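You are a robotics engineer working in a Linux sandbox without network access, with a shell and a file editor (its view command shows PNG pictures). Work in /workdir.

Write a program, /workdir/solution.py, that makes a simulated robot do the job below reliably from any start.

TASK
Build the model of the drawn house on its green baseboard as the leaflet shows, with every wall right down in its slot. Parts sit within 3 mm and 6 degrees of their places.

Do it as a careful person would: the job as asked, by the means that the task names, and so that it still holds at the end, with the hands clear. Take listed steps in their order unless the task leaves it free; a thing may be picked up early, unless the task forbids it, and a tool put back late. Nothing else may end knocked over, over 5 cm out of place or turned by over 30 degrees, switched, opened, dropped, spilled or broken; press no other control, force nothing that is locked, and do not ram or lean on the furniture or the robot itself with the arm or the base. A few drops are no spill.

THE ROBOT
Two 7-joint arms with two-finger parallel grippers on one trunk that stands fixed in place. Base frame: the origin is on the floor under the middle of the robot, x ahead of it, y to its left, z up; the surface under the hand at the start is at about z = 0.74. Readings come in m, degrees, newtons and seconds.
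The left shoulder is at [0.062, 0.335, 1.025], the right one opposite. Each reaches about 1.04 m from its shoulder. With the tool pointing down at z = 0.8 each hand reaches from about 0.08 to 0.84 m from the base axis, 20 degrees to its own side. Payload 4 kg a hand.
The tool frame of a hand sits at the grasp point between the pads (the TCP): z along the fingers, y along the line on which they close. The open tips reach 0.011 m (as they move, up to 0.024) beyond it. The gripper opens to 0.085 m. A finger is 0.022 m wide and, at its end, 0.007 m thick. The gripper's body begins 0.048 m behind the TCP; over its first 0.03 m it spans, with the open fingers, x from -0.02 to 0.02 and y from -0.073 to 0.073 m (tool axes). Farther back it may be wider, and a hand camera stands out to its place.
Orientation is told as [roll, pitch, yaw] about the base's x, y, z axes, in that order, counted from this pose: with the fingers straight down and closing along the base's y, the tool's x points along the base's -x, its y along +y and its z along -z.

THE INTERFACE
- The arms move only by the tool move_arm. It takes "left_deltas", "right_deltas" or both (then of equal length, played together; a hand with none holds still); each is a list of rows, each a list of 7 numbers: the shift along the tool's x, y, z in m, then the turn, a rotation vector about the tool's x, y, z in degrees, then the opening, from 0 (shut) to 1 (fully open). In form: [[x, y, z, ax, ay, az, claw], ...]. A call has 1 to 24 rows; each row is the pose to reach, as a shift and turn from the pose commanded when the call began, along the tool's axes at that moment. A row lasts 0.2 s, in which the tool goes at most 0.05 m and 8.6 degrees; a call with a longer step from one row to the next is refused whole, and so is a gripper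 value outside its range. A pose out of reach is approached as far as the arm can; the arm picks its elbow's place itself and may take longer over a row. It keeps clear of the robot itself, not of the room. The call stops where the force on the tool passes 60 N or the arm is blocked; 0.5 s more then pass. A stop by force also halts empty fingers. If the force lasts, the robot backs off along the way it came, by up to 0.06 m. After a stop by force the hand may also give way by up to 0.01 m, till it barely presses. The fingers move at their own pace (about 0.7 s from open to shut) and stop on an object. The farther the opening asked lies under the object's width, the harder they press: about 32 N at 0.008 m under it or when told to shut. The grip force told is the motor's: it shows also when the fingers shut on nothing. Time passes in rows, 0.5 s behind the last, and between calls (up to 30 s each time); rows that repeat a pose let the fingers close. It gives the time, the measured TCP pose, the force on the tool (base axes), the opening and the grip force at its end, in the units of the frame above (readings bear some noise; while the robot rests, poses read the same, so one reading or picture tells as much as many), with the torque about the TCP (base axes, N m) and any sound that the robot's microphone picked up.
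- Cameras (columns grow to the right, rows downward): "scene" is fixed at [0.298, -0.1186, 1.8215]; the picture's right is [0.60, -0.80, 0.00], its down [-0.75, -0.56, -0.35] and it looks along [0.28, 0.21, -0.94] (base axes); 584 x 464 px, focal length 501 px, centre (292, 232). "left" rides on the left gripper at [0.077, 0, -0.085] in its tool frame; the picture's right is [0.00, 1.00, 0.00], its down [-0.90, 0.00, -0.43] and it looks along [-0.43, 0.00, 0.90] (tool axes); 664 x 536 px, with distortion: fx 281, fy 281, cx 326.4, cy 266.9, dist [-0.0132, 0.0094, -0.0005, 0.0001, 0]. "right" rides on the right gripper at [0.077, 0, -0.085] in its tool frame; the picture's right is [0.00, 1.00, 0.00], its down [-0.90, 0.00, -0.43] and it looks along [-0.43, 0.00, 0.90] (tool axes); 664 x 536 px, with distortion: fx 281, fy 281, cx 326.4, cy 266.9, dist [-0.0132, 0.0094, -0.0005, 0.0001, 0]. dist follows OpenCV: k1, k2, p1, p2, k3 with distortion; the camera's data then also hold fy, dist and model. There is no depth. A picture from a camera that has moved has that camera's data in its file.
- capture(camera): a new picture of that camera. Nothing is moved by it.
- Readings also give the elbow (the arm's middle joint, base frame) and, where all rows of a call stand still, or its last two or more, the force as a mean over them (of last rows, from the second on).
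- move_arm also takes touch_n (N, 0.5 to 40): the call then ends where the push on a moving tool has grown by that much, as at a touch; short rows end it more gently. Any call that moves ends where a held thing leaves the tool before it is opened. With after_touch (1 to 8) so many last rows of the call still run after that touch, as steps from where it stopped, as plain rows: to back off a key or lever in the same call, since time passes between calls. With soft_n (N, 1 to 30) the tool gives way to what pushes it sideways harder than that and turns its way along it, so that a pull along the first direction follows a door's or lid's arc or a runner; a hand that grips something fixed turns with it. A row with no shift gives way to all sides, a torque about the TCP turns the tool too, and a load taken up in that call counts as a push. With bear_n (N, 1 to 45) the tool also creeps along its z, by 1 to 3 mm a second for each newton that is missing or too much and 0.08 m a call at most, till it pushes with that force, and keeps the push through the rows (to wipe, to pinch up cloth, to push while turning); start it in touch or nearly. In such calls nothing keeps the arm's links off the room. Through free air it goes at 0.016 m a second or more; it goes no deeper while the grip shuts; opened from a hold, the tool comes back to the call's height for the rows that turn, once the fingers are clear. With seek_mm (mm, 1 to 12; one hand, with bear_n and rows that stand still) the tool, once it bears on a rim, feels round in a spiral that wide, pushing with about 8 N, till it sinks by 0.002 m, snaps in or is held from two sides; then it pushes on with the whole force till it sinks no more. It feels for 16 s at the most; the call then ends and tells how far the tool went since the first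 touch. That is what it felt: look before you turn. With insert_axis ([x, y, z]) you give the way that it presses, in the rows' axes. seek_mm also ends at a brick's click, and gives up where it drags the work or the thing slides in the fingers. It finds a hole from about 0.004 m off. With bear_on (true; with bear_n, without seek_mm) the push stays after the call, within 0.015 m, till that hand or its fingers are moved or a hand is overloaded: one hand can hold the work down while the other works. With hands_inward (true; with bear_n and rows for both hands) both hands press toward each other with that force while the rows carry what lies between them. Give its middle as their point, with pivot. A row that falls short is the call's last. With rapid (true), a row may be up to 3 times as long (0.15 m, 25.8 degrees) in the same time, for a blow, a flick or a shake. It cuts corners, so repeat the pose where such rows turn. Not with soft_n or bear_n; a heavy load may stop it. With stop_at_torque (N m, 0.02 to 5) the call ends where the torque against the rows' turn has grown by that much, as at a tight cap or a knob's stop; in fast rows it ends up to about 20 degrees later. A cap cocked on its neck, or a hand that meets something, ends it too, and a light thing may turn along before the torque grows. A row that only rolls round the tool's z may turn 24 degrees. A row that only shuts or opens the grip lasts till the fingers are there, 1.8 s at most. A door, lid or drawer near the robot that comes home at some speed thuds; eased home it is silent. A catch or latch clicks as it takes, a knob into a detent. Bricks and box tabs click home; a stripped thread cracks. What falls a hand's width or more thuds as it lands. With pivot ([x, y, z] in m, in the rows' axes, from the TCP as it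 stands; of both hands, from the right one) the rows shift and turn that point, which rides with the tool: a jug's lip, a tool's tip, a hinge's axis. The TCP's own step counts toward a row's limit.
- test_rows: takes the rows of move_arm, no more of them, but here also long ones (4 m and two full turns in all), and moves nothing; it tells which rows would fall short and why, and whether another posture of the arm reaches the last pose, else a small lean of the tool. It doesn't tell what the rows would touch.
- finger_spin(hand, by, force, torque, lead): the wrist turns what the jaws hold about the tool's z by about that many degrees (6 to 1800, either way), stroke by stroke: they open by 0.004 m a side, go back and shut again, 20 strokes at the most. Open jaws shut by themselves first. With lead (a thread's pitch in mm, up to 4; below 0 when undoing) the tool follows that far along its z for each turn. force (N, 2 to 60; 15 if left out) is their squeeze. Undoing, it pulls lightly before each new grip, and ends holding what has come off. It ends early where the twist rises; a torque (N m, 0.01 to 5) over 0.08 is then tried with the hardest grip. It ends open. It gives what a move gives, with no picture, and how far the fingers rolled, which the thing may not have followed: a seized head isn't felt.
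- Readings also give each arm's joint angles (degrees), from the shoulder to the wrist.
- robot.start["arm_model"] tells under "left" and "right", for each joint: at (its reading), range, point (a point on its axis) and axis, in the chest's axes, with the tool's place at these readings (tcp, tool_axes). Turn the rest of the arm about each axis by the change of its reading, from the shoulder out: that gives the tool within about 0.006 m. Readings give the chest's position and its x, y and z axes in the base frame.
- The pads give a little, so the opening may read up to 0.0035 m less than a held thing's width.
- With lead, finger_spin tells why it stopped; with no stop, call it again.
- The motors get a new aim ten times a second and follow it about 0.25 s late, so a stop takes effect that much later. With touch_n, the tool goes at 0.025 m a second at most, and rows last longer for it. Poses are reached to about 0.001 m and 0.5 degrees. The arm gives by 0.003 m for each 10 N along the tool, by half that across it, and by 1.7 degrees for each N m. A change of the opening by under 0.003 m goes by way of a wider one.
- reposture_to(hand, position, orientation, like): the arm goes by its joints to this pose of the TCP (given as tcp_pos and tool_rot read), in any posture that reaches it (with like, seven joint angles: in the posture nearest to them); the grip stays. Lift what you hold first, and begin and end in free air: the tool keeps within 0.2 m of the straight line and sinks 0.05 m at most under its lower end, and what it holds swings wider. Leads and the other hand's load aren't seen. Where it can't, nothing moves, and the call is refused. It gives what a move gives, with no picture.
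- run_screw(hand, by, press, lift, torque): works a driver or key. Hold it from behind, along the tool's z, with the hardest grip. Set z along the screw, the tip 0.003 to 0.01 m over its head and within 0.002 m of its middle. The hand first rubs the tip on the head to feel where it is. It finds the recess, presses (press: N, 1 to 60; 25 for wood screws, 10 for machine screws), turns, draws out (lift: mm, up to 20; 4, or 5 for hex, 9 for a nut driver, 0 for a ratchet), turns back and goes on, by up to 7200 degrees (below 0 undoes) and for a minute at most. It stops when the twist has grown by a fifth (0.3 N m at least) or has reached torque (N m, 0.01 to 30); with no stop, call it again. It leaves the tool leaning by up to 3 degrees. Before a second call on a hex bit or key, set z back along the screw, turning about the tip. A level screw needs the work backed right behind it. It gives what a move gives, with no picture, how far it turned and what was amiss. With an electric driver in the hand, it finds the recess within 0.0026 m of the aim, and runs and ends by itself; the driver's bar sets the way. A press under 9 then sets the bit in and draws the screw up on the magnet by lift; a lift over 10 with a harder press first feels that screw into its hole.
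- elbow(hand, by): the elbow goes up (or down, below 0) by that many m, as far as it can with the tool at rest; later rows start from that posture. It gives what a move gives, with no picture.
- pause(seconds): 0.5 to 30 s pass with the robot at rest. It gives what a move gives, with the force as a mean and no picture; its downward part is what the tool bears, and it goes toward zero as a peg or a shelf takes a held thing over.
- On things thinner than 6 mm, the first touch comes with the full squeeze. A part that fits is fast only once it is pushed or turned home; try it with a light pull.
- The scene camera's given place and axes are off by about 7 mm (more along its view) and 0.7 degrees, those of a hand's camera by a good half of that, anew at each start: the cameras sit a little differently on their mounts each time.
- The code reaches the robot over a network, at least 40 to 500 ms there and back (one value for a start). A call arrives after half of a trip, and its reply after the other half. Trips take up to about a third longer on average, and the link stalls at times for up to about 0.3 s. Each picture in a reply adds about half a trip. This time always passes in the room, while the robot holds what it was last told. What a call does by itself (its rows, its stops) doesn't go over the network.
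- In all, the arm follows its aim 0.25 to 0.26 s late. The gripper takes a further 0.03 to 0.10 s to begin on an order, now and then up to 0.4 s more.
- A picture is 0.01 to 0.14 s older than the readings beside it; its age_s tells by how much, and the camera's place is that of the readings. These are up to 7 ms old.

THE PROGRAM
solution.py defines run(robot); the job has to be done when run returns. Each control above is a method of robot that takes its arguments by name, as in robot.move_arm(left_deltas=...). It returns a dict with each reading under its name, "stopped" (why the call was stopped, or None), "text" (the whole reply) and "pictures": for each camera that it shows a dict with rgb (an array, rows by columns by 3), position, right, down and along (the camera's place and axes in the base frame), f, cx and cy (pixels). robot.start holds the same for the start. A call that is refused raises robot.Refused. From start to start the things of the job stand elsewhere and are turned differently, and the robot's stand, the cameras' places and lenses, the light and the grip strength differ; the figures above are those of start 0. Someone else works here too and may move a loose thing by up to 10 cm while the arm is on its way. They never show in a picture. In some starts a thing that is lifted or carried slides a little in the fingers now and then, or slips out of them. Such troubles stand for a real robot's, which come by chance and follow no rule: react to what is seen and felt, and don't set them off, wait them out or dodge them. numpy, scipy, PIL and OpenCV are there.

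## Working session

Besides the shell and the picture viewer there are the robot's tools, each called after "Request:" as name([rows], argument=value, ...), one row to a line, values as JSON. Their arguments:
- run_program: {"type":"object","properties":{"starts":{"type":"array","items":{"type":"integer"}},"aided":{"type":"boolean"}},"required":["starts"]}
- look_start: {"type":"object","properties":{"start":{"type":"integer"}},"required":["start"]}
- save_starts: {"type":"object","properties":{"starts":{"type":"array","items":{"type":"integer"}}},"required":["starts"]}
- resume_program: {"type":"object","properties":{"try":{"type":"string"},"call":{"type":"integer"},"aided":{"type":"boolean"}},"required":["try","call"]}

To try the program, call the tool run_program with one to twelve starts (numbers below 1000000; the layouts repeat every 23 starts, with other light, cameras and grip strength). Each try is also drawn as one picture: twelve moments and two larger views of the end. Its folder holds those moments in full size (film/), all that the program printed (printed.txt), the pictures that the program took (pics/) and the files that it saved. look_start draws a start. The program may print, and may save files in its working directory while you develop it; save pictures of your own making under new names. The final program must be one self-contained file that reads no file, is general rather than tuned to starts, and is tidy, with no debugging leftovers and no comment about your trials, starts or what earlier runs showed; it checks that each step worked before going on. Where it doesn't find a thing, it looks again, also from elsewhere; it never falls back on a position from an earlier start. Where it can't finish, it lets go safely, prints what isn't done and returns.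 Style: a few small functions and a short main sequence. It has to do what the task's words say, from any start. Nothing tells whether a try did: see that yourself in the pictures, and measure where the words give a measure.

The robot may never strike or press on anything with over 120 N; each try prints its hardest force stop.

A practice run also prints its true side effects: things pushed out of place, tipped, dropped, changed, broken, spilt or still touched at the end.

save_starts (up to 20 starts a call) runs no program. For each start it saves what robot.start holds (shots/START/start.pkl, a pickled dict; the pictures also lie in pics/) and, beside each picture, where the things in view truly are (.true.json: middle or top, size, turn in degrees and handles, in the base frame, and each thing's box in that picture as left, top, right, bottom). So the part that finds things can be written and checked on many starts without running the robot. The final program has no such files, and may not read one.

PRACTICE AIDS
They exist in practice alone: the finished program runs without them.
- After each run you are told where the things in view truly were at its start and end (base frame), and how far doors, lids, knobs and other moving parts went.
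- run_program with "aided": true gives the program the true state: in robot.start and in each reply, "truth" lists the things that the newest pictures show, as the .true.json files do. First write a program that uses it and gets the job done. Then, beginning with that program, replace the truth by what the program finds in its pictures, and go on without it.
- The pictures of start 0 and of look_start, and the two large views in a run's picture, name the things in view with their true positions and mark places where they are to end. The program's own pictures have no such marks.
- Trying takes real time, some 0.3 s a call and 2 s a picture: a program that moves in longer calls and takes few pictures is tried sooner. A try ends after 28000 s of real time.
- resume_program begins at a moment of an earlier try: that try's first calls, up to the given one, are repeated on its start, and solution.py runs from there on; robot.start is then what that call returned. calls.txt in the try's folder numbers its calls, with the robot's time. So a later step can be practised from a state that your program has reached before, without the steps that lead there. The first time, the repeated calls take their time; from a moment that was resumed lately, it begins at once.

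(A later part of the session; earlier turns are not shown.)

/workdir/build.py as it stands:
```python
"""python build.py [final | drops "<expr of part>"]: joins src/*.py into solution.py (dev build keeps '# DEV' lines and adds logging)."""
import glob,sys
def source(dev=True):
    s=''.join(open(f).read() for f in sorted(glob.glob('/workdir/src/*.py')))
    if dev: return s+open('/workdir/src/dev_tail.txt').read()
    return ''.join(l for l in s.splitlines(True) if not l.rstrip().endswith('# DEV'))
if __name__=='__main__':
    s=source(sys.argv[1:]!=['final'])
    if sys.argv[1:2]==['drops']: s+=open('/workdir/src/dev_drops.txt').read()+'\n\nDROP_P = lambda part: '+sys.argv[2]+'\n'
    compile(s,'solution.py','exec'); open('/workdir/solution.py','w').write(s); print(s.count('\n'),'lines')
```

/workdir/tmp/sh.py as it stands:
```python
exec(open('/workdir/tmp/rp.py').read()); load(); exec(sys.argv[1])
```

Request:
resume_program(try="022_start138", call=454)

```text
start 138: the program ran to its end; ended at 4554 s after 1147 calls; force stops 0; side effects: none; picture: runs/023_start138/film.png
truly, at the start (base frame, m): model baseboard middle [0.678, 0.118, 0.749], turned -91.0 degrees; arched door wall middle [0.688, 0.322, 0.777], turned -91.0 degrees; arched window wall middle [0.538, 0.324, 0.777], turned -91.0 degrees; tall glazed wall middle [0.588, 0.323, 0.777], turned -91.0 degrees; short plain wall middle [0.788, 0.321, 0.777], turned -91.0 degrees; long plain wall middle [0.639, 0.444, 0.777], turned -91.0 degrees; wing end wall middle [0.638, 0.322, 0.777], turned -91.0 degrees; wing back wall middle [0.689, 0.444, 0.777], turned -91.0 degrees; wing window wall middle [0.539, 0.445, 0.777], turned -91.0 degrees; short upper wall middle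 [0.789, 0.443, 0.774], turned -91.0 degrees; long upper wall middle [0.739, 0.443, 0.774], turned -91.0 degrees; low glazed wall middle [0.738, 0.321, 0.774], turned -91.0 degrees; long boarded wall middle [0.589, 0.445, 0.774], turned -91.0 degrees; porch column middle [0.477, 0.216, 0.777], turned -97.0 degrees; porch column middle [0.471, 0.166, 0.777], turned -97.0 degrees; model staircase middle [0.514, 0.015, 0.766], turned 157.0 degrees
truly, at the end (base frame, m): model baseboard middle [0.678, 0.119, 0.749], turned -91.0 degrees; arched door wall middle [0.661, 0.034, 0.781], turned -90.0 degrees; arched window wall middle [0.662, 0.086, 0.781], turned -90.0 degrees; tall glazed wall middle [0.701, 0.006, 0.782], turned 179.0 degrees; short plain wall middle [0.702, 0.105, 0.782], turned 179.0 degrees; long plain wall middle [0.742, 0.056, 0.782], turned -91.0 degrees; wing back wall middle [0.739, 0.169, 0.782], turned 89.0 degrees; wing window wall middle [0.686, 0.17, 0.782], turned 89.0 degrees; short upper wall middle [0.703, 0.099, 0.845], turned 179.0 degrees; long upper wall middle [0.743, 0.05, 0.845], turned 89.0 degrees; low glazed wall middle [0.703, 0.003, 0.845], turned -1.0 degrees; long boarded wall middle [0.663, 0.051, 0.845], turned 89.0 degrees; porch column middle [0.622, 0.1, 0.781], turned -81.0 degrees; porch deck middle [0.681, 0.051, 0.827], turned -91.0 degrees; wing canopy middle [0.706, 0.174, 0.826], turned -91.0 degrees; wing upper storey middle [0.721, 0.165, 0.841], turned -91.0 degrees
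Trying again: the parts are still not in place
Trying again: the wing storey is not where it was
Trying again: the wing deck is not where it was
Trying again: cannot find the wing deck
Trying again: cannot find the wing deck
Trying again: cannot find the wing deck
Trying again: cannot find the wing deck
Giving up: cannot find the wing deck
Not in place: wing deck, porch deck, wing storey, wing roof, main roof
calls 1148 pics 563 cpu 1312
```

```bash
cd /workdir && python build.py && grep -v -E "relocate baseboard|recognise" runs/023_start138/notes.txt | cut -c1-175 | head -90
```

```text
1729 lines
   0 plan wing storey left w 52 final True cost 2.16 lean 34.20 [712.05 159.75 824.20 0.09 -0.21 -90.90]
   4 decks w 0.89 [-8.94 -4.55 3.10] p 0.71 [5.81 0.70 0.72]
   4 measure wing storey 0.88 [12.41 4.55 65.55 -0.15 -1.18 -2.73] slip [0.90 -0.18 -0.15 -0.17 -1.14 -0.51] gap 51.80
   7 decks w 0.92 [-7.90 -4.14 2.65] p 0.78 [7.26 -0.96 -0.28]
   7 measure wing storey 0.97 [-2.07 -0.84 26.20 0.25 0.32 -0.28] slip [-0.20 0.23 0.65 0.01 0.18 0.01] gap 51.80
   9 down [0.59 0.90 0.07 0.15 0.05 0.18]
  14 decks w 0.97 [-7.79 -3.17 2.97] p 0.83 [7.09 -0.67 -0.14]
  14 relocate wing storey 0.98 [6.72 8.81 16.90 -0.34 0.06 -0.00]
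  14 placed wing storey [-0.03 -0.19 -0.10 -0.34 0.06 -0.00]
  19 decks w 0.98 [-7.60 -3.07 2.98] p 0.75 [7.15 -0.88 -0.07]
  19 examine wing deck 0.98 [-0.10 -0.06 0.19 -0.01 0.12 0.04]
  19 STRAIGHTEN wing deck 10.94 by wing storey left 52 1.15
  21 decks w 0.94 [-8.25 -3.13 3.09] p 0.77 [6.70 -0.34 -0.02]
  21 relocate wing storey 0.94 [6.68 8.85 16.90 -0.32 0.15 -0.02]
  24 at grip [1.00 -0.83 0.41 0.14 -0.11 0.39] 52.10
  27 decks w 0.92 [-7.28 -1.95 2.88] p 0.75 [7.15 -0.82 -0.17]
  30 decks w 0.86 [-5.35 -1.21 2.17] p 0.72 [7.15 -0.78 -0.18]
  33 decks w 0.81 [-2.88 0.58 1.12] p 0.72 [7.21 -0.78 -0.18]
  36 decks w 0.78 [-0.89 -0.93 0.75] p 0.68 [7.21 -0.78 -0.18]
  39 decks w 0.83 [-0.43 -0.24 0.16] p 0.67 [7.21 -0.78 -0.18]
  44 decks w 0.81 [-0.31 -0.63 -0.11] p 0.76 [7.10 -0.81 -0.16]
  44 relocate wing storey 0.93 [6.50 9.21 16.20 -0.19 -0.08 -0.31]
  49 decks w 0.96 [-0.26 -0.46 0.16] p 0.87 [7.03 -0.26 0.08]
  49 examine long boarded wall 0.96 [0.46 0.10 -0.08 -0.12 0.14 0.20]
  53 decks w 0.95 [-0.38 -0.29 0.01] p 0.85 [7.02 -0.47 -0.10]
  53 examine porch deck 0.89 [0.08 -0.16 0.43 -0.00 -0.13 -0.05]
  53 STRAIGHTEN porch deck 7.25 by long boarded wall left 8 0.05
  55 decks w 0.29 [-0.38 -0.29 0.01] p 0.87 [7.58 -0.44 -0.06]
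  55 relocate long boarded wall 0.95 [-0.06 -18.05 10.23 0.67 0.50 -179.97]
  58 at grip [1.18 0.09 -0.17 -0.07 -0.00 0.07] 8.00
  61 decks w 0.65 [-0.38 -0.29 0.01] p 0.75 [6.66 -0.37 -0.46]
  64 decks w 0.60 [-0.38 -0.29 0.01] p 0.73 [4.32 -1.00 -0.55]
  67 decks w 0.65 [-0.38 -0.29 0.01] p 0.25 [4.32 -1.00 -0.55]
  70 decks w 0.64 [-0.38 -0.29 0.01] p 0.31 [4.32 -1.00 -0.55]
  73 decks w 0.66 [-0.38 -0.29 0.01] p 0.29 [4.32 -1.00 -0.55]
  76 decks w 0.65 [-0.38 -0.29 0.01] p 0.26 [4.32 -1.00 -0.55]
  82 decks w 0.87 [-7.80 -0.68 0.41] p 0.82 [-2.04 0.40 -0.04]
  82 relocate long boarded wall 0.97 [-0.59 -17.72 9.46 -0.09 0.23 -179.74]
  86 decks w 0.92 [-7.03 -0.56 0.41] p 0.75 [-1.76 0.46 -0.18]
  86 examine wing deck 0.96 [-0.21 0.12 0.54 0.40 0.24 0.09]
  86 STRAIGHTEN wing deck 7.70 by wing storey left 52 1.16
  88 decks w 0.89 [-7.20 -0.31 0.46] p 0.85 [-1.71 0.41 -0.27]
  88 relocate wing storey 0.89 [6.44 9.15 16.25 -0.27 0.03 -0.36]
  91 at grip [1.29 -0.36 -0.47 0.10 -0.07 -0.15] 52.20
  94 decks w 0.87 [-6.65 0.03 0.75] p 0.78 [-1.32 0.26 -0.36]
  97 decks w 0.87 [-6.29 0.39 0.82] p 0.80 [-1.01 0.30 -0.33]
 100 decks w 0.83 [-5.33 0.78 0.45] p 0.82 [-0.17 0.32 -0.39]
 103 decks w 0.81 [-2.89 0.81 0.16] p 0.83 [2.50 0.42 -0.38]
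 106 decks w 0.82 [-0.22 0.86 0.26] p 0.80 [5.08 0.43 -0.49]
 109 decks w 0.80 [0.36 1.05 0.08] p 0.76 [5.78 0.42 -0.42]
 115 decks w 0.85 [0.30 0.51 -0.72] p 0.79 [5.75 0.35 -0.42]
 115 relocate wing storey 0.92 [6.36 9.16 15.70 -0.43 -0.33 -0.47]
 120 decks w 0.95 [0.30 0.70 -0.69] p 0.84 [5.79 0.48 -0.40]
 120 examine porch deck 0.86 [-0.23 -0.14 0.19 -0.09 0.31 0.13]
 120 STRAIGHTEN porch deck 5.80 by long boarded wall left 8 0.05
 122 decks w 0.87 [1.12 0.72 -0.27] p 0.86 [5.85 0.40 -0.26]
 122 relocate long boarded wall 0.92 [-0.78 -17.76 9.63 -0.43 0.47 -179.75]
 125 at grip [1.76 0.94 -1.19 -0.17 0.00 0.20] 8.00
 128 decks w 0.60 [1.12 0.72 -0.27] p 0.75 [4.56 -0.19 -0.41]
 131 decks w 0.71 [1.11 0.13 -0.43] p 0.76 [3.32 -0.39 -0.47]
 134 decks w 0.74 [1.10 0.21 -0.43] p 0.74 [1.57 -1.13 -0.20]
 137 decks w 0.76 [1.12 0.42 -0.10] p 0.75 [-0.44 0.97 0.03]
 140 decks w 0.78 [1.12 0.38 0.11] p 0.36 [-0.44 0.97 0.03]
 143 decks w 0.77 [1.12 0.48 0.13] p 0.17 [-0.44 0.97 0.03]
 149 decks w 0.88 [-5.20 0.41 0.44] p 0.85 [1.04 -1.69 0.24]
 149 relocate long boarded wall 0.97 [-0.16 -17.70 9.42 -0.43 -0.65 179.91]
 154 decks w 0.96 [-4.55 0.46 0.45] p 0.74 [0.86 -1.45 0.15]
 154 examine wing deck 0.97 [-0.11 0.09 0.33 0.31 0.13 0.11]
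 154 STRAIGHTEN wing deck 5.17 by wing storey left 52 1.16
 156 decks w 0.88 [-4.84 0.63 0.55] p 0.78 [0.89 -1.42 0.21]
 156 relocate wing storey 0.89 [6.35 9.04 15.67 -0.57 -0.34 -0.45]
 159 at grip [1.64 0.17 -0.38 0.08 -0.31 0.03] 52.10
 162 decks w 0.86 [-4.47 0.55 0.45] p 0.65 [0.89 -1.42 0.21]
 165 decks w 0.81 [-3.00 -0.19 0.48] p 0.71 [1.18 -1.66 -0.02]
 168 decks w 0.84 [-2.43 -0.15 0.13] p 0.67 [1.18 -1.66 -0.02]
 171 decks w 0.19 [-2.43 -0.15 0.13] p 0.62 [1.18 -1.66 -0.02]
 174 decks w 0.15 [-2.43 -0.15 0.13] p 0.72 [1.32 -1.30 -0.60]
 177 decks w 0.11 [-2.43 -0.15 0.13] p 0.73 [1.43 -1.13 -0.65]
 183 decks w 0.91 [3.46 2.49 -0.04] p 0.76 [2.53 -1.02 -0.32]
 183 relocate wing storey 0.97 [6.21 8.99 15.38 -0.78 -0.54 -0.51]
 188 decks w 0.96 [3.79 2.52 -0.02] p 0.77 [2.38 -0.99 -0.40]
 188 examine wing deck 0.95 [-0.06 0.03 0.28 0.14 0.11 0.05]
 188 STRAIGHTEN wing deck 4.55 by wing storey left 52 1.16
 190 decks w 0.97 [3.74 2.71 0.01] p 0.75 [2.56 -0.72 -0.18]
 190 relocate wing storey 0.97 [6.30 8.87 15.53 -0.96 -0.58 -0.46]
 193 at grip [0.66 -1.17 -1.73 -0.16 0.15 -0.25] 52.20
 196 decks w 0.80 [3.87 3.34 0.48] p 0.75 [2.56 -0.78 -0.41]
 199 decks w 0.83 [3.17 2.14 -0.01] p 0.72 [2.57 -0.91 -0.26]
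 202 decks w 0.84 [0.22 1.54 0.29] p 0.72 [2.20 -0.96 -0.11]
 205 decks w 0.47 [0.22 1.54 0.29] p 0.64 [2.20 -0.96 -0.11]
```

```bash
cd /workdir && python tmp/sh.py "
r=(23,138)
ims=[]
for i,vs in ((19,(0,1)),(49,(0,1)),(86,(0,1)),(120,(0,1)),(64,(0,1)),(67,(0,1))):
    S=[s for s in rd(r)[1] if s['i']==i][-1]
    views,things,t=live(r,S); d=[x for x in things if x.name=='short plain wall'][0]
    for k in vs:
        v=views[k]; im=draw(v,things,d.middle+35*Z,110 if i not in(64,67) else 230,dots=i in(64,67)); im=np.uint8(255*(im/255)**.7); cv2.putText(im,str(S['i']),(5,25),0,.8,(255,255,0),2); ims.append(im)
sheet(ims,4,1,'/workdir/tmp/a.png')"
```

```text
(no output)
```

View /workdir/tmp/a.png

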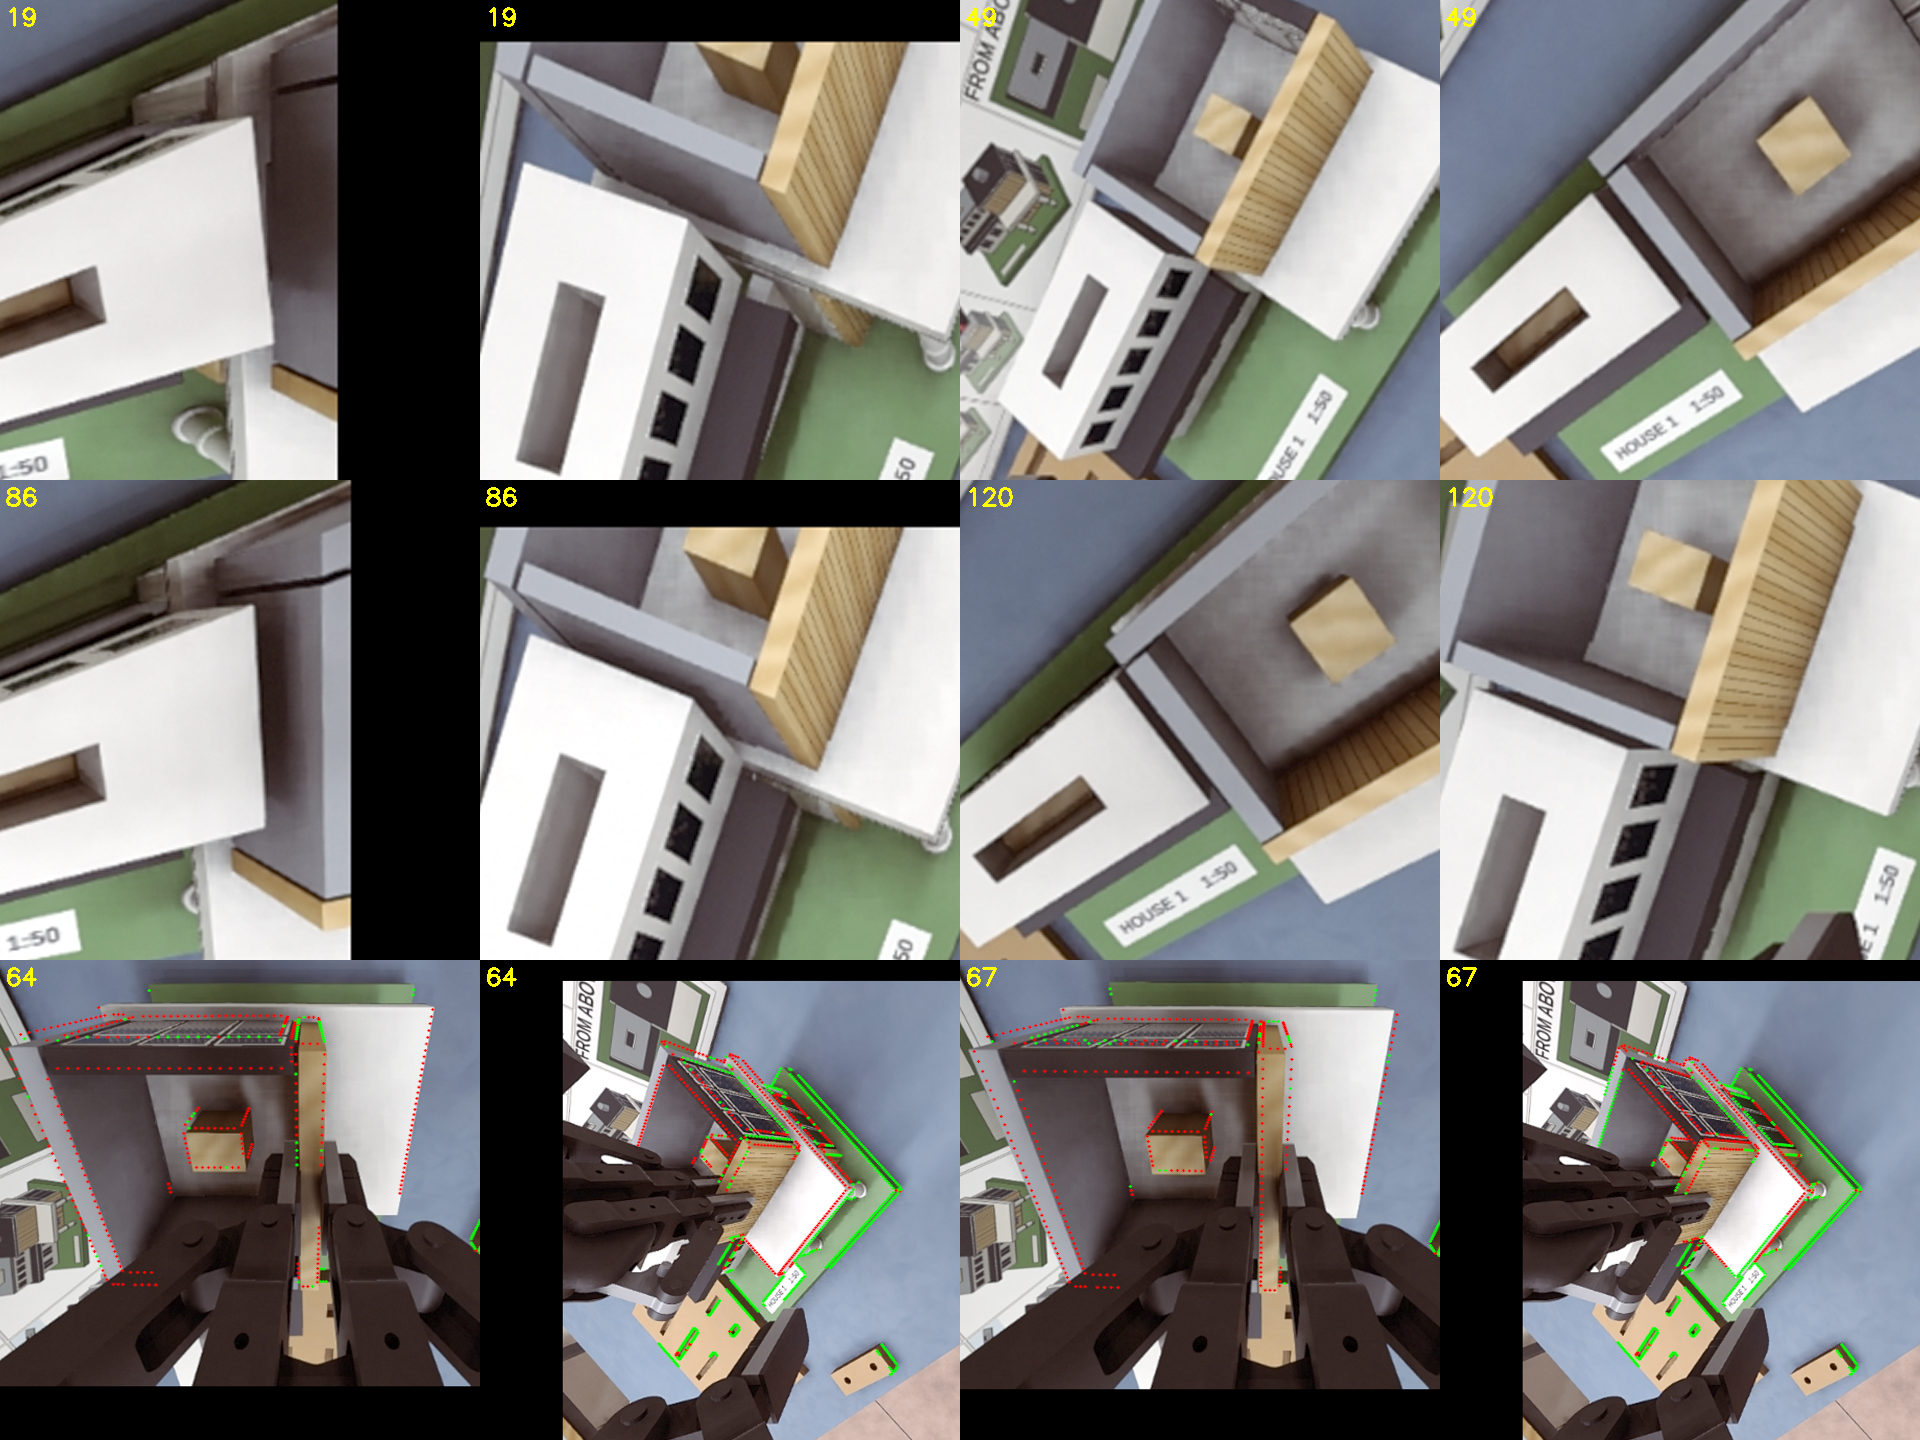

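```bash
cd /workdir && grep -E "STRAIGHTEN|MISHAP|relocate wing|fallen|plan|placed|examine wing|>>" runs/023_start138/notes.txt | awk '$1>205' | cut -c1-140 | head -50
```

```text
 217 relocate wing storey 0.98 [6.06 8.96 15.08 -1.12 -0.47 -0.37]
 222 examine wing deck 0.90 [0.09 0.08 0.01 0.10 -0.13 -0.04]
 222 STRAIGHTEN wing deck 2.86 by wing storey left 52 1.16
 224 relocate wing storey 0.91 [6.06 9.03 15.35 -1.04 -0.36 -0.33]
 251 relocate wing storey 0.97 [5.97 9.26 15.18 -0.74 -0.61 -0.35]
 256 examine wing deck 0.90 [-0.17 -0.01 0.36 0.16 0.29 0.12]
 256 STRAIGHTEN wing deck 9.01 by wing storey left 52 1.15
 258 relocate wing storey 0.97 [6.10 9.26 15.37 -0.72 -0.65 -0.33]
 285 relocate wing storey 0.96 [5.82 8.99 14.83 -1.41 -0.71 -0.35]
 290 examine wing deck 0.91 [-0.00 -0.02 0.24 0.05 -0.02 0.04]
 290 STRAIGHTEN wing deck 4.11 by wing storey left 52 1.17
 292 relocate wing storey 0.92 [5.80 9.17 14.85 -1.14 -0.68 -0.31]
 319 relocate wing storey 0.98 [5.65 9.23 14.58 -1.14 -0.68 -0.24]
 324 examine wing deck 0.90 [-0.07 0.04 0.26 0.15 0.07 0.09]
 324 STRAIGHTEN wing deck 5.44 by wing storey left 52 1.15
 326 relocate wing storey 0.95 [5.84 9.22 14.89 -1.15 -0.84 -0.22]
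 353 relocate wing storey 0.96 [5.69 8.95 14.56 -1.65 -0.76 -0.24]
 358 examine wing deck 0.89 [-0.03 0.12 0.13 0.19 0.03 0.01]
 358 STRAIGHTEN wing deck 9.28 by wing storey left 52 1.18
 360 relocate wing storey 0.90 [5.62 8.99 14.54 -1.60 -0.65 -0.22]
 387 relocate wing storey 0.98 [5.57 9.18 14.30 -1.39 -0.80 -0.24]
 387 MISHAP the parts are still not in place
 394 examine wing deck 0.90 [-0.08 0.03 0.14 0.10 0.11 0.06]
 394 STRAIGHTEN wing deck 5.90 by wing storey left 52 1.15
 396 relocate wing storey 0.96 [5.74 9.13 14.49 -1.46 -1.00 -0.24]
 423 relocate wing storey 0.97 [5.46 9.17 13.92 -1.64 -0.85 -0.37]
 428 examine wing deck 0.88 [-0.02 0.11 0.26 0.23 -0.01 -0.01]
 428 STRAIGHTEN wing deck 4.27 by wing storey left 52 1.17
 430 relocate wing storey 0.94 [5.47 9.13 14.01 -1.66 -0.82 -0.36]
 457 relocate wing storey 0.98 [5.33 9.05 13.71 -1.92 -0.87 -0.38]
 462 examine wing deck 0.88 [-0.02 0.06 0.11 0.12 0.02 0.02]
 462 STRAIGHTEN wing deck 4.03 by wing storey left 52 1.15
 464 relocate wing storey 0.95 [5.50 9.10 13.99 -1.84 -1.00 -0.36]
 491 relocate wing storey 0.98 [5.28 9.16 13.51 -1.98 -0.86 -0.47]
 496 examine wing deck 0.89 [-0.01 0.12 0.12 0.17 -0.00 -0.00]
 496 STRAIGHTEN wing deck 3.78 by wing storey left 52 1.17
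 498 relocate wing storey 0.94 [5.38 9.16 13.82 -1.95 -0.90 -0.48]
 525 relocate wing storey 0.97 [5.12 9.18 13.28 -2.19 -0.86 -0.47]
 530 examine wing deck 0.87 [-0.00 0.01 0.25 0.08 -0.02 0.04]
 530 STRAIGHTEN wing deck 3.50 by wing storey left 52 1.15
 532 relocate wing storey 0.94 [5.17 9.12 13.42 -2.28 -0.87 -0.45]
 559 relocate wing storey 0.98 [4.98 9.38 13.16 -2.00 -0.82 -0.56]
 564 examine wing deck 0.87 [-0.05 -0.02 0.38 0.11 -0.00 0.04]
 564 STRAIGHTEN wing deck 6.01 by wing storey left 52 1.18
 566 relocate wing storey 0.95 [4.97 9.38 13.08 -1.97 -0.83 -0.56]
 593 relocate wing storey 0.98 [4.93 9.19 12.87 -2.32 -0.88 -0.53]
 598 examine wing deck 0.86 [-0.02 0.03 0.09 0.06 0.02 0.02]
 598 STRAIGHTEN wing deck 5.90 by wing storey left 52 1.15
 600 relocate wing storey 0.95 [4.98 9.16 13.10 -2.36 -0.84 -0.55]
 627 relocate wing storey 0.97 [4.86 9.31 12.75 -2.38 -0.88 -0.77]
```

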